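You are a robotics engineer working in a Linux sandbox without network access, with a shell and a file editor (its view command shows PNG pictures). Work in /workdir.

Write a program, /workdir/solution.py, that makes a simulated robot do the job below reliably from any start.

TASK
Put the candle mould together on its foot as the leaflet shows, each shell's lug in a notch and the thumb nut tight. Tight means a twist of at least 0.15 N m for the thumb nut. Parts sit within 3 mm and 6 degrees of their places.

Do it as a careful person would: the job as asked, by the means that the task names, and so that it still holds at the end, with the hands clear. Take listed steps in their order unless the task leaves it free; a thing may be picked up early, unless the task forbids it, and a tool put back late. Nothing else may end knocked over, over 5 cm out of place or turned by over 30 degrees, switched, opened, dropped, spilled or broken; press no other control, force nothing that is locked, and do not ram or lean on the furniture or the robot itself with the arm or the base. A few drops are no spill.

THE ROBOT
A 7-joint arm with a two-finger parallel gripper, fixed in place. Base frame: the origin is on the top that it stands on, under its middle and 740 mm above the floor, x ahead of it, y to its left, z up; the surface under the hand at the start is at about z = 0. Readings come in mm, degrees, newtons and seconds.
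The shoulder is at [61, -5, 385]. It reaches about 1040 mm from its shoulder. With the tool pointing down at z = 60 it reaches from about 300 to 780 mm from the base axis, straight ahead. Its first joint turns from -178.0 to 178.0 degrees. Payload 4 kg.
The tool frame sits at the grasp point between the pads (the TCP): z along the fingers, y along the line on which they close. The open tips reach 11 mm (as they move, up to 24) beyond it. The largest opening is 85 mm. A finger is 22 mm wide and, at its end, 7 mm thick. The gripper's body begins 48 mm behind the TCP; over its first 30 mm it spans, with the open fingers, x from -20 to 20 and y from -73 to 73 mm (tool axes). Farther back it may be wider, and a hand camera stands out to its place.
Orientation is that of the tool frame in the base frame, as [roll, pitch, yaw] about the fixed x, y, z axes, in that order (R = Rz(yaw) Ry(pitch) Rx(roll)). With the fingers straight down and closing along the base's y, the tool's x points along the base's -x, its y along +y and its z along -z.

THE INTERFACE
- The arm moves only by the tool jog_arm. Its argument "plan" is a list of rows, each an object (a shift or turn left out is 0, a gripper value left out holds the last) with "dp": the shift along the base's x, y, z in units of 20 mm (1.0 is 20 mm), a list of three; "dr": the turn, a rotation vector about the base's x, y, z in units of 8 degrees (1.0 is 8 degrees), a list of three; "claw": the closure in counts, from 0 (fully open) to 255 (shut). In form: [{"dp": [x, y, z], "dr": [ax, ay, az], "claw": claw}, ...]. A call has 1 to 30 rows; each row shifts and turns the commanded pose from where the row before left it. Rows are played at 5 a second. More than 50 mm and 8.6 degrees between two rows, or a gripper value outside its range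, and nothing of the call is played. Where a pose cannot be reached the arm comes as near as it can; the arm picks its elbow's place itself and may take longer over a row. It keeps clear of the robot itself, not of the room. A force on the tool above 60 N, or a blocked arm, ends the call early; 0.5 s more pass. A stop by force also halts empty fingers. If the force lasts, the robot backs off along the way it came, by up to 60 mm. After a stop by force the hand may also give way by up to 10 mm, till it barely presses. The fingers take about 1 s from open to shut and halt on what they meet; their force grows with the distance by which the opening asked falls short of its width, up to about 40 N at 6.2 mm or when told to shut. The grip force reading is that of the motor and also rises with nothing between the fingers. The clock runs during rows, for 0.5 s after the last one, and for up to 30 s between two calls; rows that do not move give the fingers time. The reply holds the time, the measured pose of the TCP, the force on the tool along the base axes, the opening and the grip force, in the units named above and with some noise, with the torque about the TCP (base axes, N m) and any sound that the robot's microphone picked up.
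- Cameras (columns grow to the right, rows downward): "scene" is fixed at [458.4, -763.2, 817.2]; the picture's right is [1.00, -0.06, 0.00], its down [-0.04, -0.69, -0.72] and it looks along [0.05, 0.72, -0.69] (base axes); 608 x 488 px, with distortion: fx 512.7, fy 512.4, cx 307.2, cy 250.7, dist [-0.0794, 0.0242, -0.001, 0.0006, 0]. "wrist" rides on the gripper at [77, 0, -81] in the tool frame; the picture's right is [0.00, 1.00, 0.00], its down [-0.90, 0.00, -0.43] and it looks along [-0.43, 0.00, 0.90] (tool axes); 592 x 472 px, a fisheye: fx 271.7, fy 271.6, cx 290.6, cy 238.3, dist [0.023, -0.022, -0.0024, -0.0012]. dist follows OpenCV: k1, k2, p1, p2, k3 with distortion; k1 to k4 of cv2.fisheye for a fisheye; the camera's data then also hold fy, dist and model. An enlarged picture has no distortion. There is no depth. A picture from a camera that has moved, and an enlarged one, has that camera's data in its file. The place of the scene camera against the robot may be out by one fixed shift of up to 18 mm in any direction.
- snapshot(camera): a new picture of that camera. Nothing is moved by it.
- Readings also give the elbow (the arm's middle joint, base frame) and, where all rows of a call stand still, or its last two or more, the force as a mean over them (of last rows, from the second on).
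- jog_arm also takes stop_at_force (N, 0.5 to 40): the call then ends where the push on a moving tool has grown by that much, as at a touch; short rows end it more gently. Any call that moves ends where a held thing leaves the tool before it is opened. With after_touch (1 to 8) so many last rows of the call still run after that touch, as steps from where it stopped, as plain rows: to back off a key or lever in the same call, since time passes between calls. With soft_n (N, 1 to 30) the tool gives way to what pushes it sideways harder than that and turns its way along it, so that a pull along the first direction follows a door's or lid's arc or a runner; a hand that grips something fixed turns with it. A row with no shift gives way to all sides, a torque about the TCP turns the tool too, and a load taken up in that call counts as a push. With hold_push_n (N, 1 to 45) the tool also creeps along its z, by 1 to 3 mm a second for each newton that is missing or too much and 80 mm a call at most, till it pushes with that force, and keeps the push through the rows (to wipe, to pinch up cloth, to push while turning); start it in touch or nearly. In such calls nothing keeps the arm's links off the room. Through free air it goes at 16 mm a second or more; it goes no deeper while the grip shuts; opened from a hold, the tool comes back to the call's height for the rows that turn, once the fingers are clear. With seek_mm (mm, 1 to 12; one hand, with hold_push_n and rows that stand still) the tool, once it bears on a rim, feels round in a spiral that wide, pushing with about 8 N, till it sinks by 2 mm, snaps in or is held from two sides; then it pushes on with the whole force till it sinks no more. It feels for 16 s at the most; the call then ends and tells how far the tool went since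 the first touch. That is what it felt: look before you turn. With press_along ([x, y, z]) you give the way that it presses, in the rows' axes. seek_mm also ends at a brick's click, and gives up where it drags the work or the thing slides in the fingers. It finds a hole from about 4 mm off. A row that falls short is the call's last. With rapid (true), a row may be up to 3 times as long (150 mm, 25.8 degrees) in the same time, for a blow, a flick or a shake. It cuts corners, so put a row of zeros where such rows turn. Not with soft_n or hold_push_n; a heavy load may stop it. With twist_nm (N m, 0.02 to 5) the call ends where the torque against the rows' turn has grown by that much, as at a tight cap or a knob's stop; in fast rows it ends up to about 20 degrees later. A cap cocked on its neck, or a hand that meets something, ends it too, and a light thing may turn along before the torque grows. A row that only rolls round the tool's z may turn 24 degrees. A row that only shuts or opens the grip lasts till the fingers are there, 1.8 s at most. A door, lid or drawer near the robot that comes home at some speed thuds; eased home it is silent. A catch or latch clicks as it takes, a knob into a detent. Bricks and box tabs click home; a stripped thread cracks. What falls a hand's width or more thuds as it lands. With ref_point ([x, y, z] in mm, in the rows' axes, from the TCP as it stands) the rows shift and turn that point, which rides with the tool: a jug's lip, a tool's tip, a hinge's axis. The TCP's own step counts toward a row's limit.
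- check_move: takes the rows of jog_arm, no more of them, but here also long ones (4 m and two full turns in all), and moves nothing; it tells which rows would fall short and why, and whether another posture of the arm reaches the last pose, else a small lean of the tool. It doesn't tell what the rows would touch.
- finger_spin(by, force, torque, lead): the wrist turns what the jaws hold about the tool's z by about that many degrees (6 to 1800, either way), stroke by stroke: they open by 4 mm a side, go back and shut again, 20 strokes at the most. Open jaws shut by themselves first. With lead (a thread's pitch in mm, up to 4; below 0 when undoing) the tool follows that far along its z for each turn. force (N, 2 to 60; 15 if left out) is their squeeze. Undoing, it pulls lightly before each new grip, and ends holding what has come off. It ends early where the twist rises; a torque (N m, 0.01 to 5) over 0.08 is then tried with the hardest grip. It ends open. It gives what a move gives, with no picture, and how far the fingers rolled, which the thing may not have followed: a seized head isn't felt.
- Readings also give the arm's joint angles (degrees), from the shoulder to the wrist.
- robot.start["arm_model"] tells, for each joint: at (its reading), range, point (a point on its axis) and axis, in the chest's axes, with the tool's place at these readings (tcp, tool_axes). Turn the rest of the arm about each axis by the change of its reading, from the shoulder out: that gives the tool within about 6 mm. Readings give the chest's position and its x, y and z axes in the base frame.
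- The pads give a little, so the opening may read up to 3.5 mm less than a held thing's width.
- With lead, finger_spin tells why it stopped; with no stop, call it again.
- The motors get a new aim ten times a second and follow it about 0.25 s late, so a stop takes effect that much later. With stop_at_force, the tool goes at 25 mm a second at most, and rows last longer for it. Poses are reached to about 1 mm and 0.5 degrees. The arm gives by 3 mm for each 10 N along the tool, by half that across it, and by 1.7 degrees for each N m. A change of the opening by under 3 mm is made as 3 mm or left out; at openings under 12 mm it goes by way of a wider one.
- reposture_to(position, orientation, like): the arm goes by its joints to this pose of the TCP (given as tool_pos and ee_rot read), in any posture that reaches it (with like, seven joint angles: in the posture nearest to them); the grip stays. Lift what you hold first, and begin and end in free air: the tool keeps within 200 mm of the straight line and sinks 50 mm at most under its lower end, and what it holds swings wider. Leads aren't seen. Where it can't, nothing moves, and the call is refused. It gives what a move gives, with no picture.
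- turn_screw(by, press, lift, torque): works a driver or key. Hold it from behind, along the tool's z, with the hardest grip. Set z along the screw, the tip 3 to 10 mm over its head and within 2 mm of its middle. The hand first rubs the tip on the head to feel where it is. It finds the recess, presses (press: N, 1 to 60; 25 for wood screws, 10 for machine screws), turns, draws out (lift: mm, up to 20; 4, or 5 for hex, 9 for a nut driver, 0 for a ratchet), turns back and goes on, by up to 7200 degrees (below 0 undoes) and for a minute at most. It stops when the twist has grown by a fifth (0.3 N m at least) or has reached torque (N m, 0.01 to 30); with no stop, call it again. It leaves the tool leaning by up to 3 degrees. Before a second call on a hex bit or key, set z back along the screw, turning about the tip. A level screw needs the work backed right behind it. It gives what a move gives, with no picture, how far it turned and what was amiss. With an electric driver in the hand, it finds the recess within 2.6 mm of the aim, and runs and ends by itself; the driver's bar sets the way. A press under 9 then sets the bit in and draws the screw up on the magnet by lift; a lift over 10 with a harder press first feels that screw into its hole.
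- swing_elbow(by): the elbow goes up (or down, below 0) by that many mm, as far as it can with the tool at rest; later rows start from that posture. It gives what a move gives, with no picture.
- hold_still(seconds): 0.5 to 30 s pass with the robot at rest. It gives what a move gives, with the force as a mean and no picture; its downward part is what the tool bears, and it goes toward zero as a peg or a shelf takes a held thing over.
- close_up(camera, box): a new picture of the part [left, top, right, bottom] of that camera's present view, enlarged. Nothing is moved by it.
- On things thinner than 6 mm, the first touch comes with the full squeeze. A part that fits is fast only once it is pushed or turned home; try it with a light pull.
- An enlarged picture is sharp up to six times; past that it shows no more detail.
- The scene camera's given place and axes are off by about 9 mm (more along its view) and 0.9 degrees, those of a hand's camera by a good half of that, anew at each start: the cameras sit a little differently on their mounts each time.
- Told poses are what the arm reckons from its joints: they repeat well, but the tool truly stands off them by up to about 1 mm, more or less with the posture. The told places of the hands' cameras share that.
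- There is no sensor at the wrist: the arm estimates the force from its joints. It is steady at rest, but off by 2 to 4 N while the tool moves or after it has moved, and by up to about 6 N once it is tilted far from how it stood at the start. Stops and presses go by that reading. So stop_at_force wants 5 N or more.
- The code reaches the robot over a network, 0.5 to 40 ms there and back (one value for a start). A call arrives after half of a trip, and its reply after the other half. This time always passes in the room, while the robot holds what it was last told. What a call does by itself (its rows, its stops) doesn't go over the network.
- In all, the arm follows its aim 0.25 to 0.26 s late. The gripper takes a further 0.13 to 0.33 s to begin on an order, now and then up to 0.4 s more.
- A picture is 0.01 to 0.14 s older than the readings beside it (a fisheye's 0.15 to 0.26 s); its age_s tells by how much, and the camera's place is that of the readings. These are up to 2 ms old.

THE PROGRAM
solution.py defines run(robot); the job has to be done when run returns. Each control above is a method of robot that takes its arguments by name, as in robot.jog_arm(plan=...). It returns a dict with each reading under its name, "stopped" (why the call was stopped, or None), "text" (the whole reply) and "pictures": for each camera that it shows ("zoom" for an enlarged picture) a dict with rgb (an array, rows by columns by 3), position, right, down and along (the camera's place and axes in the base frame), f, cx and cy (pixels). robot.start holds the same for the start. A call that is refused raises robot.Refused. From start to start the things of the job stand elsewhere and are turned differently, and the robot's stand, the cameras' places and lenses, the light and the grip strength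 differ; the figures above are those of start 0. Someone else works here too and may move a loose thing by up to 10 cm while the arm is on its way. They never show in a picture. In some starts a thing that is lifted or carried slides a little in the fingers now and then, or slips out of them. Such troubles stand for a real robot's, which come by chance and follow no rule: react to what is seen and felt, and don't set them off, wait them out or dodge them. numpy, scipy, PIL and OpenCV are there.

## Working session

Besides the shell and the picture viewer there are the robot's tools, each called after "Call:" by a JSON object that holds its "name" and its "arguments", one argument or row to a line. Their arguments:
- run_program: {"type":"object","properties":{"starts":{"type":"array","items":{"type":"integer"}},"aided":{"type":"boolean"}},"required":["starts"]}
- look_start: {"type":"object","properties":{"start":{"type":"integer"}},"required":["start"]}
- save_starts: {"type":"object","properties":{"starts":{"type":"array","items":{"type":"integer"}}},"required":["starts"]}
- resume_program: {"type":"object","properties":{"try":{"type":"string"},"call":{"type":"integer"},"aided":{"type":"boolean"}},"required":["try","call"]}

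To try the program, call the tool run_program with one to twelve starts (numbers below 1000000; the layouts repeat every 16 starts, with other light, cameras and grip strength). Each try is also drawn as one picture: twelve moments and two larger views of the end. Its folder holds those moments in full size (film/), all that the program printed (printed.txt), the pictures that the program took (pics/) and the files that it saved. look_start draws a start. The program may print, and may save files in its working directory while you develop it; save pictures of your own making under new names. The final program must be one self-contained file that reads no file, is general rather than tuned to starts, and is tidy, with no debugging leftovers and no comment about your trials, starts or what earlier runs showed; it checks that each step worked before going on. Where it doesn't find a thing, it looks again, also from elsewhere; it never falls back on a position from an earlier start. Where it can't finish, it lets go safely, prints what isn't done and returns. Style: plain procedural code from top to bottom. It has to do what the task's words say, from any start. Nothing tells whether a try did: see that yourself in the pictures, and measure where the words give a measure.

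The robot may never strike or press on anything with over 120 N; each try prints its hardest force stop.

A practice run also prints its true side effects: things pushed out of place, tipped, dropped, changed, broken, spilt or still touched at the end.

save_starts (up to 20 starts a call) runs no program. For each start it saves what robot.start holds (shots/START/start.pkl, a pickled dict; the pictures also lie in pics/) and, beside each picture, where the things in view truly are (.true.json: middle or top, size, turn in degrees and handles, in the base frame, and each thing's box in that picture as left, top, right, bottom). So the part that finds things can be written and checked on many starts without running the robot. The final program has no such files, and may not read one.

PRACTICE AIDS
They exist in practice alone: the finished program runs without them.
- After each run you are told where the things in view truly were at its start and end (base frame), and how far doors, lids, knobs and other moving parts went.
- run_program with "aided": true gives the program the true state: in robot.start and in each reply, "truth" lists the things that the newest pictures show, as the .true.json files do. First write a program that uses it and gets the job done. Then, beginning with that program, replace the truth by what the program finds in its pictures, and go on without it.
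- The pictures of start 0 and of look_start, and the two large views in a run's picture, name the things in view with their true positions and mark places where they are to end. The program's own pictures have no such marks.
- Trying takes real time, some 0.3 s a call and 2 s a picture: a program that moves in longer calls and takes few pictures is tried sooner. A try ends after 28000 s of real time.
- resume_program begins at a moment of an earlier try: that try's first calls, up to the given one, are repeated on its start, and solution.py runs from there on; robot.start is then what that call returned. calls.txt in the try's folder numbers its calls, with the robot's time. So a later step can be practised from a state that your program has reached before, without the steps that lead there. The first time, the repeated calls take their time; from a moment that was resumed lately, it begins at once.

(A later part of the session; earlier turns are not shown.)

```bash
cd /workdir && ls && wc -l src/*.py && cat final.py && cat build.sh && ls runs | tail -8
```

```text
__pycache__
bak
build.sh
dev
final.py
lst.py
mont.py
pics
rect.py
runs
shots
solution.py
src
start0
    81 src/a_geom.py
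   130 src/b_shapes.py
    57 src/c_parts.py
   156 src/d_fit.py
    87 src/e_arm.py
   123 src/f_space.py
   266 src/g_motion.py
   386 src/h_plan.py
   102 src/i_see.py
   189 src/j_map.py
   161 src/k_find.py
   510 src/m_work.py
  2248 total
"""Builds the tidy program from src/ without the tracing lines."""
import glob, re, sys, ast
text = ""
for f in sorted(glob.glob('/workdir/src/[a-z]_*.py')):
    text += open(f).read().strip("\n") + "\n\n\n"
lines = [l for l in text.split("\n") if not re.match(r'\s*(trace\(|plan and trace\(|keep_view\(|STATE\["tag"\] =)', l)]
text = re.sub(r"\n{4,}", "\n\n\n", "\n".join(lines)).rstrip("\n") + "\n"
ast.parse(text)
assert "trace" not in text and '"tag"' not in text and "keep_view" not in text
open(sys.argv[1] if len(sys.argv) > 1 else '/workdir/solution.py', 'w').write(text)
print(len(text.split("\n")), "lines; over 120:", sum(len(l) > 120 for l in text.split("\n")))
#!/bin/bash
# ./build.sh [dev/eN.py]
cd /workdir
if [ -n "$1" ]; then cat src/[a-z]_*.py dev/hooks.py "$@" > solution.py; else cat src/[a-z]_*.py > solution.py; fi
python3 -m py_compile solution.py && wc -l solution.py
021_start8
022_start104
022_start109
022_start110
024_start115
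024_start121
024_start125
024_start126
```

```bash
cd /workdir && cat src/a_geom.py src/e_arm.py src/f_space.py src/g_motion.py
```

```text
"""Assembles the candle mould: plug, two shells, two bands, collar, wick bar, thumb nut.

All parts are found by matching their known shapes to the edges in the hand camera's
pictures. Lengths are in mm, angles in degrees, poses are 4 x 4 matrices in the base frame.
"""
from functools import partial
from itertools import islice, product

import cv2
import numpy as np
from numpy.linalg import inv as inverse
from scipy import ndimage
from scipy.optimize import least_squares
from scipy.spatial.transform import Rotation

STATE = {}
DICE = np.random.default_rng(0)


# ---------------------------------------------------------------- poses

def shift(x=0.0, y=0.0, z=0.0):
    pose = np.eye(4)
    pose[:3, 3] = x, y, z
    return pose


def spin(vector):
    pose = np.eye(4)
    pose[:3, :3] = cv2.Rodrigues(np.radians(np.asarray(vector, float)))[0]
    return pose


def rot_x(angle):
    return spin([angle, 0, 0])


def rot_y(angle):
    return spin([0, angle, 0])


def rot_z(angle):
    return spin([0, 0, angle])


def carry(pose, points):
    return np.asarray(points, float) @ pose[:3, :3].T + pose[:3, 3]


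def shifted(poses, offsets):
    poses = poses.copy()
    poses[..., :3, 3] += offsets
    return poses


def unit(vectors):
    vectors = np.asarray(vectors, float)
    return vectors / (np.linalg.norm(vectors, axis=-1, keepdims=True) + 1e-12)


def turn_between(start, end):
    """Rotation vector, in base axes, that takes the one pose's axes to the other's."""
    return Rotation.from_matrix(end[:3, :3] @ start[:3, :3].T).as_rotvec(degrees=True)


def nudged(pose, step, pivot):
    """The pose shifted by step[:3] and turned by step[3:] about a point."""
    return shift(*(pivot + step[:3])) @ spin(step[3:]) @ shift(*-pivot) @ pose


def heading(vector):
    return float(np.degrees(np.arctan2(vector[1], vector[0])))


def lean(pose):
    return float(np.degrees(np.arccos(np.clip(pose[2, 2], -1, 1))))


def wrapped(angle, period=360.0):
    return (angle + period / 2) % period - period / 2


# ---------------------------------------------------------------- the arm's kinematics

UPPER_ARM, FOREARM, WRIST_TO_TCP = 420.8, 314.4, 309.4
DOWN = np.diag([-1.0, 1.0, -1.0, 1.0])


def batch_spin(axis, angles):
    cross = np.cross(np.eye(3), axis)
    angles = np.radians(angles)[:, None, None]
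    return np.eye(3) + np.sin(angles) * cross + (1 - np.cos(angles)) * (cross @ cross)


def forward(joints):
    """Tool poses, joint places and joint axes for rows of joint angles."""
    arm = STATE["arm"]
    joints = np.atleast_2d(joints)
    turn, origin = np.eye(3)[None], arm["chest"][None]
    places, axes = [], []
    for k in range(7):
        place = origin + turn @ arm["point"][k]
        places.append(np.broadcast_to(place, (len(joints), 3)))
        turn = turn @ batch_spin(arm["axis"][k], joints[:, k] - arm["at"][k])
        axes.append(turn @ arm["axis"][k])
        origin = place - turn @ arm["point"][k]
    poses = np.tile(np.eye(4), (len(joints), 1, 1))
    poses[:, :3, :3] = turn @ arm["tool_axes"].T
    poses[:, :3, 3] = origin + turn @ arm["tcp"]
    return poses, np.stack(places, 1), np.stack(axes, 1)


def read_arm(start):
    arm = {key: np.array(value, float) for key, value in start["arm_model"].items()}
    arm["axis"] = unit(arm["axis"])
    arm["tool_axes"] = Rotation.from_matrix(arm["tool_axes"]).as_matrix()
    arm["chest"] = np.array(start["chest position"], float)
    STATE["arm"] = arm
    poses, places, _ = forward(np.zeros(7))
    arm["shoulder"] = np.r_[places[0, 0, :2], places[0, 1, 2]]
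    arm["rest"] = poses[0, :3, :3]


def follow(joints, targets, rounds=3):
    """Joint angles near the given ones that reach the targets with joint 3 kept; NaN where none do."""
    joints = np.array(joints, float)
    moving = [0, 1, 3, 4, 5, 6]
    for step in range(rounds + 1):
        poses, places, axes = forward(joints)
        twist = np.cross(poses[:, :3, :3], targets[:, :3, :3], axis=1).sum(2) / 2
        miss = np.c_[targets[:, :3, 3] - poses[:, :3, 3], 300 * twist]
        if step < rounds:
            rates = np.concatenate([np.cross(axes, poses[:, None, :3, 3] - places), 300 * axes], 2)[:, moving]
            change = np.linalg.solve(rates @ rates.transpose(0, 2, 1) + 25 * np.eye(6), rates @ miss[..., None])
            joints[:, moving] += np.clip(np.degrees(change[..., 0]), -25, 25)
    joints[np.linalg.norm(miss, axis=1) > 1.0] = np.nan
    return joints


def joint_room(joints):
    """Degrees left to the nearest end of a joint's range; negative where out of reach."""
    limits = STATE["arm"]["range"] + np.array([[0, 0]] * 3 + [[8, -1]] + [[0, 0]] * 3)
    return np.nan_to_num(np.minimum(joints - limits[:, 0], limits[:, 1] - joints).min(-1), nan=-99.0)


def postures(targets, swings=(0, -35, 35, -70, 70)):
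    """All elbow-up postures for each target: the target's index and the joint angles."""
    arm = STATE["arm"]
    index, swing, flip = (a.ravel() for a in np.meshgrid(np.arange(len(targets)), swings, (1, -1), indexing="ij"))
    goal = targets[index]
    wrist = goal[:, :3, 3] - WRIST_TO_TCP * goal[:, :3, 2] - arm["shoulder"]
    cosine = ((wrist ** 2).sum(1) - UPPER_ARM ** 2 - FOREARM ** 2) / (2 * UPPER_ARM * FOREARM)
    elbow = np.arccos(np.clip(cosine, -0.9, 0.995))
    out, up = FOREARM * np.sin(elbow), UPPER_ARM + FOREARM * np.cos(elbow)
    ahead, aside = out * np.cos(np.radians(swing)), -out * np.sin(np.radians(swing))
    lift = np.arccos(np.clip(wrist[:, 2] / np.hypot(ahead, up), -1, 1)) - np.arctan2(ahead, up)
    base = np.arctan2(wrist[:, 1], wrist[:, 0]) - np.arctan2(aside, ahead * np.cos(lift) + up * np.sin(lift))
    joints = np.c_[np.degrees(base), np.degrees(lift), swing, np.degrees(elbow), np.zeros((len(index), 3))]
    left = arm["rest"] @ forward(joints)[0][:, :3, :3].transpose(0, 2, 1) @ goal[:, :3, :3] @ arm["rest"].T
    joints[:, 4] = -np.degrees(np.arctan2(flip * left[:, 1, 2], flip * left[:, 0, 2]))
    joints[:, 5] = flip * np.degrees(np.arccos(np.clip(left[:, 2, 2], -1, 1)))
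    joints[:, 6] = -np.degrees(np.arctan2(flip * left[:, 2, 1], -flip * left[:, 2, 0]))
    joints = wrapped(joints)
    near = joint_room(joints) > -6
    joints = follow(joints[near], goal[near])
    good = joint_room(joints) > 0
    return index[near][good], joints[good]


# ---------------------------------------------------------------- keeping clear

def tip_reach(width):
    """How far the finger tips reach beyond the TCP at this opening."""
    return np.sqrt(57.15 ** 2 - (width / 2 - 5.2) ** 2) - 32.5


def hand_boxes(width):
    """The hand as boxes (place in the tool frame, half sizes), the fingers first."""
    def between(low, high):
        return shift(*np.add(low, high) / 2), np.abs(np.subtract(high, low)) / 2

    def link(start, end, half_x, half_y):
        way = np.subtract(end, start)
        place = shift(0, *np.add(start, end) / 2) @ rot_x(-np.degrees(np.arctan2(*way)))
        return place, np.array([half_x, half_y, np.linalg.norm(way) / 2 + 5])

    tip, gap = tip_reach(width), width / 2
    crank = np.radians(48 * (1 - width / 85))
    boxes = []
    for side in (1, -1):
        knuckle = (side * (gap + 8), tip - 48.5)
        heel = (side * (gap + 26), tip - 53.5)
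        boxes += [between((-11, side * gap, tip - 37.5), (11, side * (gap + 7), tip)),
                  between((-7.5, side * (gap + 7), tip - 44), (7.5, side * (gap + 13.5), tip - 6.5)),
                  link(knuckle, heel, 14, 6.5), link((side * 13.2, -81), knuckle, 18, 6),
                  link((side * (30.6 + 32 * np.cos(crank - 0.1)), -87.5 + 32 * np.sin(crank - 0.1)), heel, 13.5, 7)]
    return boxes + [between((-19, -24, -66), (19, 24, -48)), between((-22, -43, -104), (22, 43, -66)),
                    between((-55, -18, -126), (-30, 18, -83)), between((38, -8, -131), (75, 8, -104)),
                    between((66, -16, -121), (103, 16, -82)), between((38, -47, -177), (85, 47, -135))]


def box_points(half, spacing):
    grid = np.stack(np.meshgrid(*(np.linspace(-h, h, int(np.ceil(2 * h / spacing)) + 1) for h in half)), -1)
    grid = grid.reshape(-1, 3)
    return grid[(np.abs(grid) > half - 1e-6).any(1)]


def hand_points(width):
    """Groups of points on the hand, each with the radius that they stand for."""
    store = STATE.setdefault("hand points", {})
    width = round(min(width, 85))
    if width not in store:
        boxes = hand_boxes(width)
        store[width] = [(carry(place, box_points(half, 7.5 if k < 11 else 10)), 0.0 if k in (0, 5) else 0.6 if k < 10 else 1.5 if k < 12 else 7.0)
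                        for k, (place, half) in enumerate(boxes)]
        store[width].append((np.c_[np.zeros((9, 2)), np.linspace(-122, -310, 9)], 44.0))
    return store[width]


def block(place, low, high, margin, name=""):
    return {"name": name, "back": inverse(place), "middle": np.add(low, high) / 2,
            "half": np.subtract(high, low) / 2, "margin": margin}


def post(place, radius, low, high, margin, name="", half=False):
    return {"name": name, "back": inverse(place), "radius": radius, "span": (low, high),
            "cut": half, "margin": margin}


def gap_to(obstacle, points):
    """Distance from points to an obstacle, less the margin that is to be kept from it."""
    local = carry(obstacle["back"], points)
    if "field" in obstacle:
        cells = np.clip(local / obstacle["cell"], 0, np.array(obstacle["field"].shape) - 1)
        beyond = np.linalg.norm(local - cells * obstacle["cell"], axis=-1)
        within = ndimage.map_coordinates(obstacle["field"], np.moveaxis(cells, -1, 0), order=1)
        return np.hypot(within, beyond) - obstacle["margin"]
    if "radius" in obstacle:
        x, y, z = local[..., 0], local[..., 1], local[..., 2]
        aside = np.hypot(x, y) - obstacle["radius"]
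        if obstacle["cut"]:
            aside = np.maximum(aside, -x)
        apart = [aside, np.maximum(obstacle["span"][0] - z, z - obstacle["span"][1])]
    else:
        apart = [np.abs(local[..., k] - obstacle["middle"][k]) - obstacle["half"][k] for k in range(3)]
    outside = np.sqrt(sum(np.maximum(a, 0) ** 2 for a in apart))
    return outside + np.minimum(np.maximum.reduce(apart), 0) - obstacle["margin"]


def clearance(poses, groups, obstacles, enough=15.0):
    """Least gap, up to enough, between the obstacles and the groups of points at each pose."""
    least = np.full(len(poses), enough)
    middles = np.array([(points.min(0) + points.max(0)) / 2 for points, _ in groups])
    sizes = np.array([np.linalg.norm(points - middle, axis=1).max() + radius
                      for (points, radius), middle in zip(groups, middles)])
    turns = poses[:, :3, :3].transpose(0, 2, 1)
    middles = middles @ turns + poses[:, None, :3, 3]
    for obstacle in obstacles:
        rough = gap_to(obstacle, middles) - sizes
        for k in np.flatnonzero(rough.min(0, initial=enough) < enough):
            near = np.flatnonzero((rough[:, k] < least) & (least >= 0))
            if len(near):
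                points, radius = groups[k]
                gaps = gap_to(obstacle, points @ turns[near] + poses[near, None, :3, 3]).min(1) - radius
                least[near] = np.minimum(least[near], gaps)
    return least


def own_stand():
    """The robot's pedestal, mast and first link."""
    return [block(np.eye(4), (-88, -132, 56), (122, 214, 101), 8, "stand"),
            post(np.eye(4), 116, 0, 60, 5, "stand"), post(shift(-50, 165), 46, 100, 1500, 15, "stand"),
            post(shift(*STATE["arm"]["shoulder"][:2]), 56, 100, 440, 15, "stand")]


def table_top(margin):
    return block(np.eye(4), (-3000, -3000, -200), (3000, 3000, 0), margin, "table")


def arm_clearance(joints, obstacles):
    """Least gap between the arm's links and the obstacles, and between the hand and the upper arm."""
    poses, places, _ = forward(joints)
    shoulder, elbow, wrist = places[:, 1], places[:, 3], places[:, 5]
    links = np.stack([shoulder + share * (elbow - shoulder) for share in (0.5, 0.75, 1.0)]
                     + [elbow + share * (wrist - elbow) for share in (0.2, 0.4, 0.6, 0.8, 1.0)], 1)
    least = np.min([gap_to(obstacle, links).min(1) for obstacle in obstacles], 0) - 62
    upper = np.stack([shoulder + share * (elbow - shoulder) for share in np.linspace(0, 0.7, 7)], 1)
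    hand = np.array([[0, 0, 0], [0, 0, -70], [65, 0, -100], [50, 0, -155], [0, 0, -150], [0, 0, -230]])
    hand = hand @ poses[:, :3, :3].transpose(0, 2, 1) + poses[:, None, :3, 3]
    return np.minimum(least, np.linalg.norm(hand[:, :, None] - upper[:, None], axis=3).min((1, 2)) - 120)


# ---------------------------------------------------------------- moving

def call(name, **arguments):
    """Runs a control of the robot and keeps its readings; a refused call counts as stopped."""
    try:
        reply = getattr(STATE["robot"], name)(**arguments)
    except STATE["robot"].Refused as refusal:
        return {"stopped": str(refusal), "refused": True, "pictures": {}}
    if "tool_pos" in reply:
        STATE["reading"] = reply
    return reply


def told_pose():
    pose = shift(*STATE["reading"]["tool_pos"])
    pose[:3, :3] = Rotation.from_euler("xyz", STATE["reading"]["ee_rot"], degrees=True).as_matrix()
    return pose


def hand_pose():
    """The tool's pose, brought into line with the pose that the last picture was given."""
    told = told_pose()
    return nudged(told, STATE["bias"], told[:3, 3])


def joints_now():
    return np.array(STATE["reading"]["joint angles"], float)


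def opening():
    return float(STATE["reading"]["gripper_width"])


def rows_to(target, speed):
    here = hand_pose()
    way, turn = target[:3, 3] - here[:3, 3], turn_between(here, target)
    count = int(max(1, np.ceil(np.linalg.norm(way) * 5 / speed), np.ceil(np.linalg.norm(turn) / 5)))
    count = min(count, 27)
    return [{"dp": (way / count / 20).tolist(), "dr": (turn / count / 8).tolist()}] * count


def move_to(target, speed=100.0, **guards):
    """A straight move; tells whether it ran to its end."""
    return not call("jog_arm", plan=rows_to(target, speed) + [{"dp": [0, 0, 0]}] * 2, **guards)["stopped"]


def settle_at(target, speed=60.0, within=0.15, **guards):
    """A straight move, repeated until the hand stands exactly at the target."""
    for _ in range(4):
        if not move_to(target, speed, **guards):
            return False
        here = hand_pose()
        if np.linalg.norm(here[:3, 3] - target[:3, 3]) < within and np.linalg.norm(turn_between(here, target)) < within:
            break
    return True


def set_opening(width):
    counts = np.interp(width, [0, 11.2, 25.3, 45.1, 65.1, 85], [255, 220, 180, 120, 60, 0])
    call("jog_arm", plan=[{"claw": int(round(counts))}, {"dp": [0, 0, 0]}])


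def moving_points():
    """Points of the hand and of what it holds."""
    groups = list(hand_points(opening()))
    if STATE["held"]:
        name, place = STATE["held"]
        groups.append((carry(place, SHAPES[name]["edges"][::6, :3]), 0.0))
    return groups


def way_is_clear(stops, obstacles, margin):
    """Whether the arm may go by its joints from stop to stop; the margin fades towards both ends."""
    path = np.vstack([np.linspace(a, b, 2 + int(np.abs(b - a).max() / 1.5)) for a, b in zip(stops, stops[1:])])
    poses = forward(path)[0]
    gaps = clearance(poses, moving_points(), obstacles, margin)
    from_ends = [np.linalg.norm(poses[:, :3, 3] - poses[k, :3, 3], axis=1) / 4 + min(gaps[k], 3) - 1 for k in (0, -1)]
    return ((gaps >= np.minimum(margin, np.minimum(*from_ends))).all()
            and arm_clearance(path, obstacles).min() > min(0, arm_clearance(path[:1], obstacles)[0]) - 5)


def raised(joints, height):
    """The posture with the tool's TCP brought up to at least that height, or as near as may be."""
    pose = forward(joints)[0]
    rise = max(height - pose[0, 2, 3], 0)
    out = joints[None]
    for _ in range(int(rise / 40) + 1):
        pose[0, 2, 3] += rise / (int(rise / 40) + 1)
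        higher = follow(out, pose)
        out = higher if joint_room(higher)[0] > 0 else out - [0, 3, 0, 0, 0, 0, 0]
    return out[0]


def ways_out(end, obstacles):
    """A few clear ways from a posture to others, picked at random, that are high over the table."""
    found, plain = [], np.r_[end[0], 20, 0, 95, end[4:]]
    for first, middle in product((end, raised(end, 230)), (raised(end, 330), plain)):
        stops = middle + DICE.normal(0, 25, (400, 7))
        poses = forward(stops)[0]
        stops = stops[(joint_room(stops) > 5) & (poses[:, 2, 3] > 320) & (arm_clearance(stops, obstacles) > 20)
                      & (clearance(poses, moving_points(), obstacles, 30.0) >= 30)]
        ways = ([end, first, stop] for stop in stops[np.argsort(distance(stops, middle))[:30]])
        found += islice((way for way in ways if way_is_clear(way, obstacles, 25.0)), 3)
    return found


def routes_between(start, goal, obstacles):
    """Ways in joint space that are worth a check, the plainest first."""
    yield [start, goal]
    for height in (200, 260, 330, 420):
        out, back = raised(start, height), raised(goal, height)
        yield from ([start, out, goal], [start, back, goal], [start, out, back, goal])
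    routes = [out + back[::-1] for out, back in product(ways_out(start, obstacles), ways_out(goal, obstacles))]
    yield from sorted(routes, key=lambda route: distance(route[2], route[3]))


def route_to(goal, obstacles):
    """Stops of a clear way in joint space from here to the goal posture, or None."""
    routes = routes_between(joints_now(), goal, obstacles)
    return next((route for route in routes if way_is_clear(route, obstacles, 25.0)), None)


def run_leg(start, end):
    """One leg by the joints, cut into pieces short enough to stay near a straight line."""
    poses = forward(np.linspace(start, end, 15))[0]
    places = poses[:, :3, 3]
    bulge = np.linalg.norm(places - np.linspace(places[0], places[-1], 15), axis=1).max()
    sag = min(places[0, 2], places[-1, 2]) - places[:, 2].min()
    span = np.abs(end - start).max()
    if span < 0.5:
        return True
    if bulge < 110 and sag < 30:
        angles = Rotation.from_matrix(poses[-1, :3, :3]).as_euler("xyz", degrees=True)
        reply = call("reposture_to", position=places[-1].tolist(), orientation=angles.tolist(), like=end.tolist())
        if "refused" not in reply or span < 25:
            return not reply["stopped"]
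    return run_leg(start, (start + end) / 2) and run_leg((start + end) / 2, end)


def get_clear():
    """Takes the hand up over all the parts, backing out first where something is above it."""
    here = hand_pose()
    rise, back = ROD_TIP + 45 - here[2, 3], -here[:3, 2] * [1, 1, 0]
    if rise > 0:
        around = [body for body in obstacles() if body["name"] not in ("table", "unknown")]
        ways = [np.array([[0, 0, 0], out * back + [0, 0, min(rise, 20)], out * back + [0, 0, rise]]) for out in (0, 60, 120)]
        paths = [np.vstack([np.linspace(*way[:2], 8), np.linspace(*way[1:], 16)]) for way in ways]
        touches = [(clearance(shifted(np.tile(here, (24, 1, 1)), path), hand_points(opening()), around) < -1).sum()
                   for path in paths]
        for stop in ways[np.argmin(touches)][1:]:
            move_to(shift(*stop) @ here, 70)


def travel(goal, obstacles):
    """Takes the arm through free air to a posture; tells whether it got there."""
    route = route_to(goal, obstacles)
    if route is None:
        trace("no route")
        return False
    if not all(run_leg(start, end) for start, end in zip(route, route[1:])):
        get_clear()
        return False
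    call("hold_still", seconds=0.5)
    return True


def strain(joints):
    """Low for plain postures far from the joints' ends and from a straight wrist."""
    return (np.abs(joints[..., 2]) / 30 + np.maximum(18 - joint_room(joints), 0) / 3
            + np.maximum(22 - np.abs(joints[..., 5]), 0) / 3)


def distance(joints, others):
    """What it costs to go from one posture to another."""
    return np.abs(joints - others).max(-1) / 90 + np.abs(joints - others).sum(-1) / 400


# ---------------------------------------------------------------- looking

MOUNT = np.array([[0, -0.9026, -0.4305, 77], [1, 0, 0, 0], [0, -0.4305, 0.9026, -82], [0, 0, 0, 1]])
MOUNT[:3, :3] = Rotation.from_matrix(MOUNT[:3, :3]).as_matrix()


def as_view(picture):
    """A picture of the hand camera with the hand's pose and the fingers that stand in the way."""
    camera = shift(*picture["position"])
    axes = np.array([picture["right"], picture["down"], picture["along"]], float).T
    camera[:3, :3] = Rotation.from_matrix(axes).as_matrix()
    hand, told = camera @ inverse(MOUNT), told_pose()
    STATE["bias"] = np.r_[hand[:3, 3] - told[:3, 3], turn_between(told, hand)]
    view = dict(picture, hand=hand, width=opening())
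    view["blockers"] = finger_blockers(hand, opening())
    if STATE["held"]:
        view["blockers"].append((SHAPES[STATE["held"][0]], hand @ STATE["held"][1]))
    keep_view(view)
    return view


def finger_blockers(hand, width):
    return [({"low": -half, "high": half, "plain": True}, hand @ place) for place, half in hand_boxes(width)[:12]]


def snapshot():
    return as_view(call("snapshot", camera="wrist")["pictures"]["wrist"])


def zoom_on(points, margin=0.0):
    """A list of one enlarged picture that takes in these points with a margin in mm; empty if they are out of view."""
    lens = STATE["lens"]
    local = carry(inverse(hand_pose() @ STATE["mount"]), np.atleast_2d(points))
    pixels = to_pixels(lens, local)
    middle = (pixels.min(0) + pixels.max(0)) / 2
    if not in_frame(lens, middle, 25):
        return []
    half = max(np.ptp(pixels, axis=0).max() / 2 + margin * lens["f"] / np.linalg.norm(local, axis=1).min(), 20)
    rows, columns = lens["rgb"].shape[:2]
    box = np.clip(np.r_[middle - half, middle + half], 0, [columns, rows] * 2)
    return [as_view(picture) for picture in call("close_up", camera="wrist", box=[int(v) for v in box])["pictures"].values()]


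def eye_poses(point, distances, slants, azimuths, aims=(0,)):
    """Hand poses whose camera looks at the point from those sides; aim turns the view off the point."""
    poses = [shift(*point) @ rot_z(azimuth) @ rot_y(slant) @ shift(z=distance) @ rot_z(90) @ rot_x(180 + aim)
             @ rot_z(180) @ inverse(STATE["mount"])
             for distance in distances for slant in slants for azimuth in azimuths for aim in aims]
    return np.array(poses)


def hindrance(point, eyes, earlier):
    """For each eye, what speaks against it: known things in the way, or the side of an earlier view."""
    marks = point + np.array([[0, 0, 0], [20, 0, 0], [-20, 0, 0], [0, 20, 0], [0, -20, 0]])
    rays = marks + (eyes[:, None] - marks) * np.linspace(0.1, 0.8, 12)[:, None, None, None]
    blocked = np.any([gap_to(body, rays) < -body["margin"] / 3 for body in obstacles() if body["name"] != "unknown"], (0, 1))
    same = [unit(eyes - point) @ unit(camera_of(view)[:3, 3] - point) > 0.85 for view in earlier]
    return 12 * blocked.mean(1) + 8 * np.sum(same, 0)


def go_to_look(point, ranges, slants, azimuths, gap, earlier=None, wide=False):
    """Takes the camera to the handiest of these places that is free; tells whether there was one.

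    For a wide look, or past a held part, the point is kept high in the picture, away from the fingers.
    """
    around = obstacles()
    hands = eye_poses(point, ranges, slants, azimuths, (20, 28) if wide or STATE["held"] else (0, 10, 20, -10, -20))
    hands = hands[clearance(hands, moving_points(), around, gap) >= gap]
    index, joints = postures(hands) if len(hands) else ([], [])
    if not len(index):
        return False
    cost = strain(joints) + distance(joints, joints_now()) + 99 * (arm_clearance(joints, around) < 0)
    if earlier is not None:
        eyes = (hands @ STATE["mount"])[:, :3, 3]
        cost += (hindrance(point, eyes, earlier) - 4 * unit(eyes - point)[:, 2])[index]
    return any(travel(joints[k], around) for k in np.argsort(cost)[:5] if cost[k] < 90)


def closer_view(point, size, earlier=()):
    """An enlarged picture of all within that size of a point, from another side than the earlier views."""
    camera = hand_pose() @ STATE["mount"]
    way, local = camera[:3, 3] - point, carry(inverse(camera), point)
    handy = (200 < np.linalg.norm(way) < 380 and unit(way)[2] > 0.75 and local[2] > 0
             and (np.abs(local[:2] / local[2] - [0, -0.15]) < [0.65, 0.55] - size / local[2]).all()
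             and hindrance(point, camera[None, :3, 3], earlier)[0] == 0)
    if (handy and not STATE["held"]) or go_to_look(point, (270, 330), (15, 28, 42), np.arange(0, 360, 30), 12.0, earlier):
        return zoom_on(point, size)
    return []
```

```bash
cd /workdir && cat src/m_work.py
```

```text
# ---------------------------------------------------------------- taking and holding

def forget(name, pose):
    """Notes that a part is no longer where it was thought to be."""
    STATE["places"].pop(name, None)
    STATE["lost"][name] = pose
    STATE["held"] = None


def hand_for(part):
    """The hand's pose that puts the held part in that pose."""
    return part @ inverse(STATE["held"][1])


def held_pose():
    return hand_pose() @ STATE["held"][1]


def still_held():
    """Whether the part is still between the fingers; if it has gone, the hand opens and gets clear."""
    if STATE["held"] and STATE["reading"].get("stopped"):
        call("hold_still", seconds=1.0)
    if STATE["held"] and (opening() < STATE["grasp"]["shut"] + 2.5 or STATE["reading"]["grasp_force"] < 5):
        print(f"The {STATE['held'][0]} has left the fingers.")
        trace("LOST", opening(), STATE["reading"]["grasp_force"], held_pose()[:3, 3])
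        forget(STATE["held"][0], held_pose())
        set_opening(STATE["grasp"]["open"])
        get_clear()
    return STATE["held"] is not None


def look_in_hand():
    """Measures anew how the held part sits in the fingers; tells whether it could be made out."""
    if not still_held():
        return False
    name, place = STATE["held"]
    shape = SHAPES[name]
    squash = np.diag([1, min((opening() + 0.6) / PARTS[name]["width"], 1) if name == "plug" else 1, 1, 1])
    views = zoom_on(corners(name, held_pose()), 8)
    for view in views:
        view["blockers"].pop()
    hand = hand_pose()
    axes, slack, blockers = hand[:3, :3], (3, 0.7, 3, 0.7, 4, 2), blockers_for(name, hand[:3, 3])
    pose, score = refine(shape, hand @ place @ squash, views, slack, 2.0, blockers, axes, 0.2)
    if score < 0.55:
        swung = [hand @ shift(z=12) @ rot_y(angle) @ shift(z=-12) @ place @ squash for angle in range(-40, 41, 10)]
        starts = [fit for start in swung for fit in best_shifts(shape, start, views, 14, axes=axes[:, ::2], count=2)]
        starts.sort(key=lambda fit: -fit[1])
        fits = [refine(shape, start, views, slack, 2.0, blockers, axes, 0.2) for start, _ in starts[:5]]
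        trace("  wide", score, [f[1] for f in fits])
        pose, score = best_of([(pose, score)] + [(other, share - 0.05) for other, share in fits])
    change = inverse(hand) @ pose @ inverse(squash)
    trace("in hand", name, score, carry(change, shape["middle"]) - carry(place, shape["middle"]), turn_between(place, change), "w", opening(), STATE["reading"]["grasp_force"])
    if score > 0.3:
        STATE["held"] = name, change
    return score > 0.3


def check_place(name, views):
    """Refits a part near its noted pose; tells whether the newest view shows it there."""
    shape, pose = SHAPES[name], STATE["places"][name]
    blockers = blockers_for(name, pose[:3, 3])
    sway = 0.1 if lean(pose) < 2 else 2.0
    fits = [refine(shape, pose, views, (2, 2, 1, sway, sway, 3), 1.5, blockers)]
    if fits[0][1] < 0.5:
        fits.append(best_fit(shape, [pose], views, (2, 2, 1, sway, sway, 3), 8, blockers, 0.25))
    pose = best_of(fits)[0]
    score = refine(shape, pose, views[-1:], (0.3, 0.3, 0.3, 0.1, 0.1, 0.3), 0.5, blockers)[1]
    trace("part", name, [f[1] for f in fits], score, pose[:3, 3] - STATE["places"][name][:3, 3], pose[:3, 3], heading(pose[:3, 0]))
    if score > 0.3:
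        STATE["places"][name] = pose
    return score > 0.3


def withdraw(hand, stops):
    """Takes the hand out along the stops of a way, from as high as it stands."""
    for stop in stops:
        for _ in range(2):
            if hand[2, 3] + stop[2] < hand_pose()[2, 3] + 2 or move_to(shift(*stop) @ hand, 80):
                break
            still_held()


def feel_to(target, speed, force=9.0):
    """A guarded move that gives up at a lasting touch; gives how far short of the target it ends."""
    for _ in range(4):
        start = hand_pose()[:3, 3]
        if move_to(target, speed, stop_at_force=force) or np.linalg.norm(hand_pose()[:3, 3] - start) < 2.0:
            break
        if STATE["held"] and not still_held():
            break
    trace("  feel", hand_pose()[:3, 3] - target[:3, 3], STATE["reading"]["wrist_force"], STATE["reading"].get("stopped"))
    return float(np.linalg.norm(hand_pose()[:3, 3] - target[:3, 3]))


def push_down(target, most):
    """Pushes down to a pose in short steps, with that force at the most; gives how far short of it the hand ends."""
    rest = call("hold_still", seconds=0.6)["wrist_force"][2]
    start, asked = hand_pose()[:3, 3], np.zeros(3)
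    for _ in range(45):
        short, force = hand_pose()[2, 3] - target[2, 3], STATE["reading"]["wrist_force"][2] - rest
        trace("    push", short, force, opening())
        if short < 0.3 or force > most:
            break
        step = shift(z=short - min(1.5, short + 0.3)) @ target
        asked += step[:3, 3] - hand_pose()[:3, 3]
        if not move_to(step):
            return short
    move_to(shift(*hand_pose()[:3, 3] - start - asked) @ hand_pose(), 20)
    return short


def grip(name, plan):
    """Closes the fingers on a part after a last look at it; tells whether it is between them."""
    grasp, way = plan["grasp"], plan["pick"]
    STATE["places"][name], STATE["grasp"] = way["part"], grasp
    set_opening(grasp["open"])
    if not travel(way["joints"], obstacles()):
        return False
    views, there = [], True
    for stop in way["stops"][:1:-1]:
        there = there and move_to(shift(*stop) @ STATE["places"][name] @ grasp["tool"], 70)
        views += zoom_on(corners(name, STATE["places"][name]), 10) if there else []
        there = there and check_place(name, views)
    hand = STATE["places"][name] @ grasp["tool"]
    if there and move_to(shift(*way["stops"][2]) @ hand, 25) and feel_to(hand, 20) < 3:
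        place = inverse(hand_pose()) @ STATE["places"][name]
        set_opening(grasp["shut"])
        trace("gripped", opening(), STATE["reading"]["grasp_force"], STATE["reading"]["wrist_force"])
        if grasp["shut"] + 3.5 < opening() < grasp["width"] + 2.5:
            STATE["held"] = name, place
            return True
        set_opening(grasp["open"])
    print(f"The {name} is not where it was seen.")
    withdraw(hand, way["stops"][2:])
    get_clear()
    forget(name, STATE["places"][name])
    return False


def release(pose):
    """Opens the fingers on the held part and notes that it lies in that pose."""
    set_opening(STATE["grasp"]["open"])
    STATE["places"][STATE["held"][0]], STATE["held"] = pose, None


def as_held():
    """The grasp as the part now sits in the fingers, with some slack for the errors of measuring that."""
    return dict(STATE["grasp"], tool=inverse(STATE["held"][1]), slack=1.2)


def nearest_ways(ways):
    return sorted(ways, key=lambda way: way["cost"] + distance(way["joints"], joints_now()))[:3]


def set_down(way):
    """Carries the held part along a way to the table and lets it go there."""
    name = STATE["held"][0]
    if travel(way["joints"], obstacles()):
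        look_in_hand()
        hand = hand_for(way["part"]) if still_held() else None
        if hand is not None and move_to(shift(*way["stops"][2]) @ hand, 70):
            feel_to(hand, 15, 6.0)
            if still_held():
                release(way["part"])
                withdraw(hand, way["stops"][2:])
                forget(name, way["part"])


def lay_down(planned=None):
    """Lays the held part on a free spot of the table, upright if the grasp allows it."""
    if planned and still_held():
        set_down(planned)
    if still_held():
        name = STATE["held"][0]
        choices = (picking_ways(name, laying_poses(name, rest), as_held()) for rest in PARTS[name]["rests"])
        for way in nearest_ways(next(filter(None, choices), [])):
            if still_held():
                set_down(way)


def make_foot_handy(name):
    """Draws the foot by its socket to a place near by, if the work cannot be done where it stands."""
    plan = None if foot_is_handy(name) else plan_for_foot(name)
    if plan is None:
        return
    hand, stops, joints, way = plan
    trace("SLIDE FOOT", way, joints)
    before = STATE["places"]["foot"][:3, 3]
    set_opening(80)
    if travel(joints, obstacles()) and measure_foot(zoom_on_foot()):
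        hand = shift(*(STATE["places"]["foot"][:3, 3] - before)[:2]) @ hand
        if move_to(shift(*stops[2]) @ hand, 50) and feel_to(hand, 20) < 3:
            set_opening(50)
            trace("socket", opening())
            if abs(opening() - 62) < 4:
                feel_to(shift(*way) @ hand, 20, 30.0)
                moved = shift(*(hand_pose() - hand)[:2, 3])
                move_foot(moved @ STATE["places"]["foot"])
                hand = moved @ hand
            set_opening(80)
        withdraw(hand, stops[2:])
    if not measure_foot(zoom_on_foot()):
        find_foot_again()


# ---------------------------------------------------------------- fitting

def line_up(name, way):
    """Holds the part over its seat after looking at the foot and into the hand; gives the seat, or None."""
    on_foot = inverse(STATE["places"]["foot"]) @ way["part"]
    if not (travel(way["joints"], obstacles()) and still_held()):
        return None
    views = zoom_on_foot()
    move_to(shift(*way["stops"][-2] - way["stops"][-1]) @ hand_pose(), 100)
    if not still_held():
        return None
    if not measure_foot(views + zoom_on_foot()):
        print("The foot is not where it was seen.")
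        find_foot_again()
        return None
    seat = STATE["places"]["foot"] @ on_foot
    move_to(hand_for(shift(*way["stops"][2]) @ seat), 80)
    return seat if look_in_hand() else None


def path_down(name):
    """Legs from over the rod down to a part's seat: shift along its x, height over the seat, and speed."""
    entry = PARTS[name]["entry"] - PARTS[name]["seat"]
    if "shell" in name:
        return [(4, entry, 25), (1.5, entry - 3, 20), (0.3, 17, 20), (0.1, 0, 10)]
    end = {"plug": 18.0, "thumb nut": 6.0}.get(name, 0.0)
    middle = [(0, entry - 15, 10), (0, end + 16, 25)] if entry - end > 35 else []
    return [(0, entry, 25), (0, entry - 3, 20)] + middle + [(0, end, 4 if name == "thumb nut" else 10)]


def lower(name, seat, error):
    """Lowers the held part to its seat, off by a small error; tells whether it got there.

    The second shell is let go early, in the socket's mouth, where the pads come down on the first one.
    """
    legs = path_down(name)
    for k, (out, height, speed) in enumerate(legs):
        target = hand_for(seat @ shift(out + error[0], error[1], height))
        short = feel_to(target, speed, 6.0 if name == "thumb nut" else 9.0)
        if not still_held() or short > (4.0 if k + 1 < len(legs) else 13.5 if name == "second shell" else 2.5):
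            return False
        if k == 0 and height + PARTS[name]["seat"] < ROD_TIP and not look_in_hand():
            return False
        if k == 1:
            settle_at(target, 20)
    return True


def press_plug(seat, tilt):
    """Pushes the held plug into the socket, and then home with the finger tips on either side of the rod."""
    push_down(hand_for(seat @ shift(z=7.5)), 38.0)
    release(seat)
    home = seat @ grasp_pose(SHAPES["plug"]["high"][2] + pad_drop(tilt), tilt, 18)
    move_to(shift(z=20) @ home, 40)
    set_opening(16)
    for _ in range(3):
        feel_to(shift(z=2) @ home, 10)
        short = push_down(shift(z=-3) @ home, 48.0) - 3
        trace("pressed", short)
        move_to(shift(z=20) @ home, 40)
        if short < 2.0:
            break
    set_opening(40)


def fit(name, plan):
    """Brings the held part to its seat and lets it go there; it stays in the fingers if it does not go in."""
    for error in (0, 0), (0, 0), (0, 0), (0.7, 0), (-0.7, 0), (0, 0.7), (0, -0.7):
        if not look_in_hand():
            return
        slide = inverse(plan["grasp"]["tool"]) @ as_held()["tool"]
        ways = nearest_ways(fitting_ways(name, as_held()))
        if not ways and np.linalg.norm(slide[:3, 3]) < 3 and lean(slide) < 5 and from_rod(plan["drop"]["part"]) < 5:
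            ways = [plan["drop"]]
        if not ways:
            return
        seat = line_up(name, ways[0])
        if seat is None:
            continue
        hand = hand_for(seat)
        if lower(name, seat, error):
            if name == "plug":
                press_plug(seat, plan["grasp"]["tilt"])
            else:
                release(seat)
            withdraw(hand, ways[0]["stops"][1:3] * [0, 0, 1])
            return
        withdraw(hand, ways[0]["stops"][1:3])


def nearest_seat(name, pose):
    """The part's seat that takes the least turning from that pose."""
    if "shell" in name or name == "wick bar":
        return min(seat_poses(name), key=lambda seat: np.linalg.norm(turn_between(seat, pose)))
    return shift(*seat_poses(name)[0, :3, 3]) @ rot_z(heading(pose[:3, 0]))


def nearly_home(name):
    error = inverse(nearest_seat(name, STATE["places"][name])) @ STATE["places"][name]
    return np.hypot(*error[:2, 3]) < 6 and error[2, 3] < 13 and lean(error) < 15


def ease_home(name, plan):
    """Guides a part that has been gripped nearly in its seat the rest of the way."""
    seat = nearest_seat(name, held_pose())
    if name == "plug":
        press_plug(seat, plan["grasp"]["tilt"])
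    else:
        feel_to(hand_for(seat @ shift(z=path_down(name)[-1][1])), 8, 12.0)
        if still_held():
            release(seat)
    get_clear()


def look_at_seat(name, seat):
    """Looks from the side at a part that is meant to be in its seat; gives its pose, or None if it is not near."""
    shape, views = SHAPES[name], []
    point = carry(seat, shape["middle"])
    sides = heading(seat[:3, 0]) + np.arange(-60, 61, 20) if "shell" in name else np.arange(0, 360, 20)
    blockers = [(SHAPES[other], STATE["places"][other]) for other in ["foot"] + STATE["fitted"] if other != name]
    for _ in range(2):
        if (go_to_look(point, (210, 260), (30, 40) if name == "plug" else (50, 62), sides, 15.0, views)
                or go_to_look(point, (280, 340), (25, 35, 45), sides, 12.0, views)):
            views += zoom_on(np.vstack([corners(name, seat), corners(name, shift(z=15) @ seat)]), 14)
        pose, score = best_of(refine(shape, shift(z=rise) @ seat, views, (1, 1, 3, 2, 2, 3), 2.0, blockers, finest=0.3)
                              for rise in (0, 3, 6, 10, 15))
        trace("CHECK", name, score, (inverse(seat) @ pose)[:3, 3], "lean", lean(pose), "yaw", heading((inverse(seat) @ pose)[:3, 0]))
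        if score > 0.45 and sits_right(name, seat, pose):
            return pose
    if score < 0.5:
        starts = [shift(z=rise) @ seat @ turn for rise in range(0, int(ROD_TIP - PARTS[name]["seat"]), 7)
                  for turn in (np.eye(4), rot_x(15), rot_x(-15), rot_y(15), rot_y(-15))]
        starts += [seat @ rot_z(turn) for turn in range(-84, 90, 8) if name == "wick bar"]
        pose, score = best_of([(pose, score), best_fit(shape, starts, views, (3, 3, 4, 8, 8, 8), 6, blockers)])
        trace("CHECK wide", name, score, (inverse(seat) @ pose)[:3, 3], "lean", lean(pose))
    return pose if score > 0.42 else None


def sits_right(name, seat, pose):
    error = inverse(seat) @ pose
    turned = abs(heading(error[:3, 0])) if "shell" in name or name == "wick bar" else 0
    return np.hypot(*error[:2, 3]) < 3.5 and abs(error[2, 3]) < 2.8 and lean(error) < 4 and turned < 4


def check_seat(name, last):
    """Tells whether a part that has left the fingers over the foot sits right; notes where it is."""
    seat = nearest_seat(name, last) @ shift(z=NUT_TRAVEL * (name == "thumb nut"))
    pose = look_at_seat(name, seat)
    if pose is None:
        forget(name, last)
    elif sits_right(name, seat, pose):
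        STATE["places"][name] = seat
        STATE["fitted"].append(name)
    else:
        STATE["places"][name] = pose
    return name in STATE["fitted"]


def assemble(name):
    """Takes a part to its seat, by way of the table where one grasp does not do; tells whether it sits there."""
    for _ in range(12):
        if still_held() or not find_missing(name):
            return False
        make_foot_handy(name)
        if name == "first shell" and "second shell" in STATE["places"] and not nearly_home(name):
            order_shells()
        STATE["tag"] = name
        moved, plan = plan_for(name)
        plan and trace("plan", moved, plan["rest"], plan["cost"], plan["grasp"]["tilt"], plan["grasp"]["width"], STATE["cramped"], plan["pick"]["joints"], plan["drop"]["joints"])
        if plan is None:
            forget(name, STATE["places"][name])
        gripped = plan is not None and grip(moved, plan)
        STATE["cramped"] = False
        if not gripped:
            continue
        if moved == name and nearly_home(name):
            ease_home(name, plan)
        else:
            withdraw(hand_pose(), plan["pick"]["stops"][2:])
            if plan["rest"] is None:
                fit(name, plan)
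            lay_down(None if plan["rest"] is None else plan["drop"])
        last = STATE["places"].get(name, STATE["lost"].get(name))
        STATE["tag"] = "check " + name
        if not still_held() and moved == name and from_rod(last) < 50 and check_seat(name, last):
            return True
    return False


# ---------------------------------------------------------------- tightening the nut

def over_nut():
    """Brings the open fingers round the nut, with the wrist free to turn; tells whether that worked."""
    name = "thumb nut"
    grasp = grasps(name)[0]
    set_opening(grasp["open"])
    ways = picking_ways(name, twins(name, shift(z=1.5) @ STATE["places"][name]), grasp)
    ways.sort(key=lambda way: way["cost"] + abs(way["joints"][6]) / 60 + distance(way["joints"], joints_now()) / 2)
    for way in ways[:3]:
        if travel(way["joints"], obstacles()):
            move_to(shift(z=25) @ way["part"] @ grasp["tool"], 60)
            nut = shift(z=-1.5) @ way["part"]
            pose, score = refine(SHAPES[name], nut, zoom_on(corners(name, nut), 10), (2, 2, 0.1, 0.1, 0.1, 0.1), 1.5,
                                 blockers_for(name, nut[:3, 3]))
            trace("nut from above", score, pose[:3, 3] - nut[:3, 3], joints_now())
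            return score > 0.3 and feel_to(shift(*(pose - nut)[:2, 3] / 2) @ way["part"] @ grasp["tool"], 15) < 1.5
    return False


def spin_nut(by, torque):
    """Turns the nut; gives how far the fingers rolled and whether the twist rose to that torque."""
    reply = call("finger_spin", by=by, force=15, torque=torque, lead=np.copysign(PITCH, by))
    trace([l for l in reply.get("text", "").split("\n") if l.split(":")[0] in ("tool_pos", "ee_rot", "mean force", "joint angles", "fingers rolled", "strokes", "sound")])
    return abs(reply.get("fingers rolled", 0.0)), "torque asked" in (reply["stopped"] or "")


def run_down():
    """Screws the nut on until it stands fast against a new try, then nips it up; tells whether it stood fast."""
    total = 0.0
    for _ in range(12):
        rolled, held_back = spin_nut(1800, 0.2)
        total += rolled
        if held_back and rolled < 25:
            spin_nut(30, 0.3)
            return True
        if total > 3600:
            break
    return False


def gap_under_nut():
    """Looks from the side at the nut and the wick bar; gives the gap between them, or None if they are not seen."""
    places, views = STATE["places"], []
    marks = np.vstack([corners(name, places[name]) for name in ("wick bar", "thumb nut")])
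    sides = heading(places["wick bar"][:3, 0]) + np.r_[40:141:20, 220:321:20]
    for _ in range(2):
        if go_to_look(marks.mean(0), (200, 250, 300), (55, 65, 75), sides, 15.0, views):
            views += zoom_on(marks, 8)
        blockers = blockers_for("wick bar", places["foot"][:3, 3])
        bar, bar_score = refine(SHAPES["wick bar"], places["wick bar"], views, (2, 2, 2, 1, 1, 6), 2.5,
                                blockers, finest=0.3)
        blockers = blockers_for("thumb nut", places["foot"][:3, 3])
        nut, score = best_of(refine(SHAPES["thumb nut"], bar @ shift(z=9 + rise), views, (0.3, 0.3, 3, 1, 1, 1), 1.5,
                                    blockers, finest=0.3) for rise in (0, 2.5, 5, 7.5))
        gap = (inverse(bar) @ nut)[2, 3] - 9
        trace("GAP", bar_score, score, gap, (inverse(places["wick bar"]) @ bar)[:3, 3], heading((inverse(places["wick bar"]) @ bar)[:3, 0]))
        if min(bar_score, score) > 0.42:
            places["thumb nut"] = places["wick bar"] @ shift(z=9 + gap)
            return gap
    return None


def tighten():
    """Screws the nut down on the wick bar; tells whether it is tight there."""
    name, fast = "thumb nut", False
    for _ in range(4):
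        if over_nut():
            if fast:
                spin_nut(-180, 0.5)
            fast = run_down()
        set_opening(50)
        get_clear()
        gap = gap_under_nut()
        if gap is None and find_foot_again():
            gap = gap_under_nut()
        if gap is None and not fast:
            STATE["fitted"].remove(name)
            forget(name, STATE["places"][name])
            if not assemble(name):
                return False
        elif fast and (gap is None or gap < 1.5):
            return gap is not None
    return False


# ---------------------------------------------------------------- the job

def let_go():
    """Leaves whatever is still held on the table and takes the hand clear."""
    lay_down()
    if still_held():
        feel_to(shift(z=-held_pose()[2, 3]) @ hand_pose(), 25, 6.0)
        if still_held():
            release(held_pose())
    get_clear()


def run(robot):
    STATE.clear()
    STATE.update(robot=robot, reading=robot.start, lens=robot.start["pictures"]["wrist"], mount=MOUNT,
                 bias=np.zeros(6), balance=np.ones(3), slopes=[], level=0.0, top=None, clutter=[],
                 places={}, lost={}, absent=set(), fitted=[], held=None, grasp=None, cramped=False)
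    read_arm(robot.start)
    if not learn_scene():
        print("Not done: the mould's foot was not found, so nothing is fitted.")
        return
    tight = all(assemble(name) for name in PARTS) and tighten()
    let_go()
    for name in PARTS:
        if name not in STATE["fitted"]:
            print(f"Not done: the {name} is not fitted.")
    print("The mould is together and its nut is tight." if tight else "Not done: the thumb nut is not known to be tight.")
```

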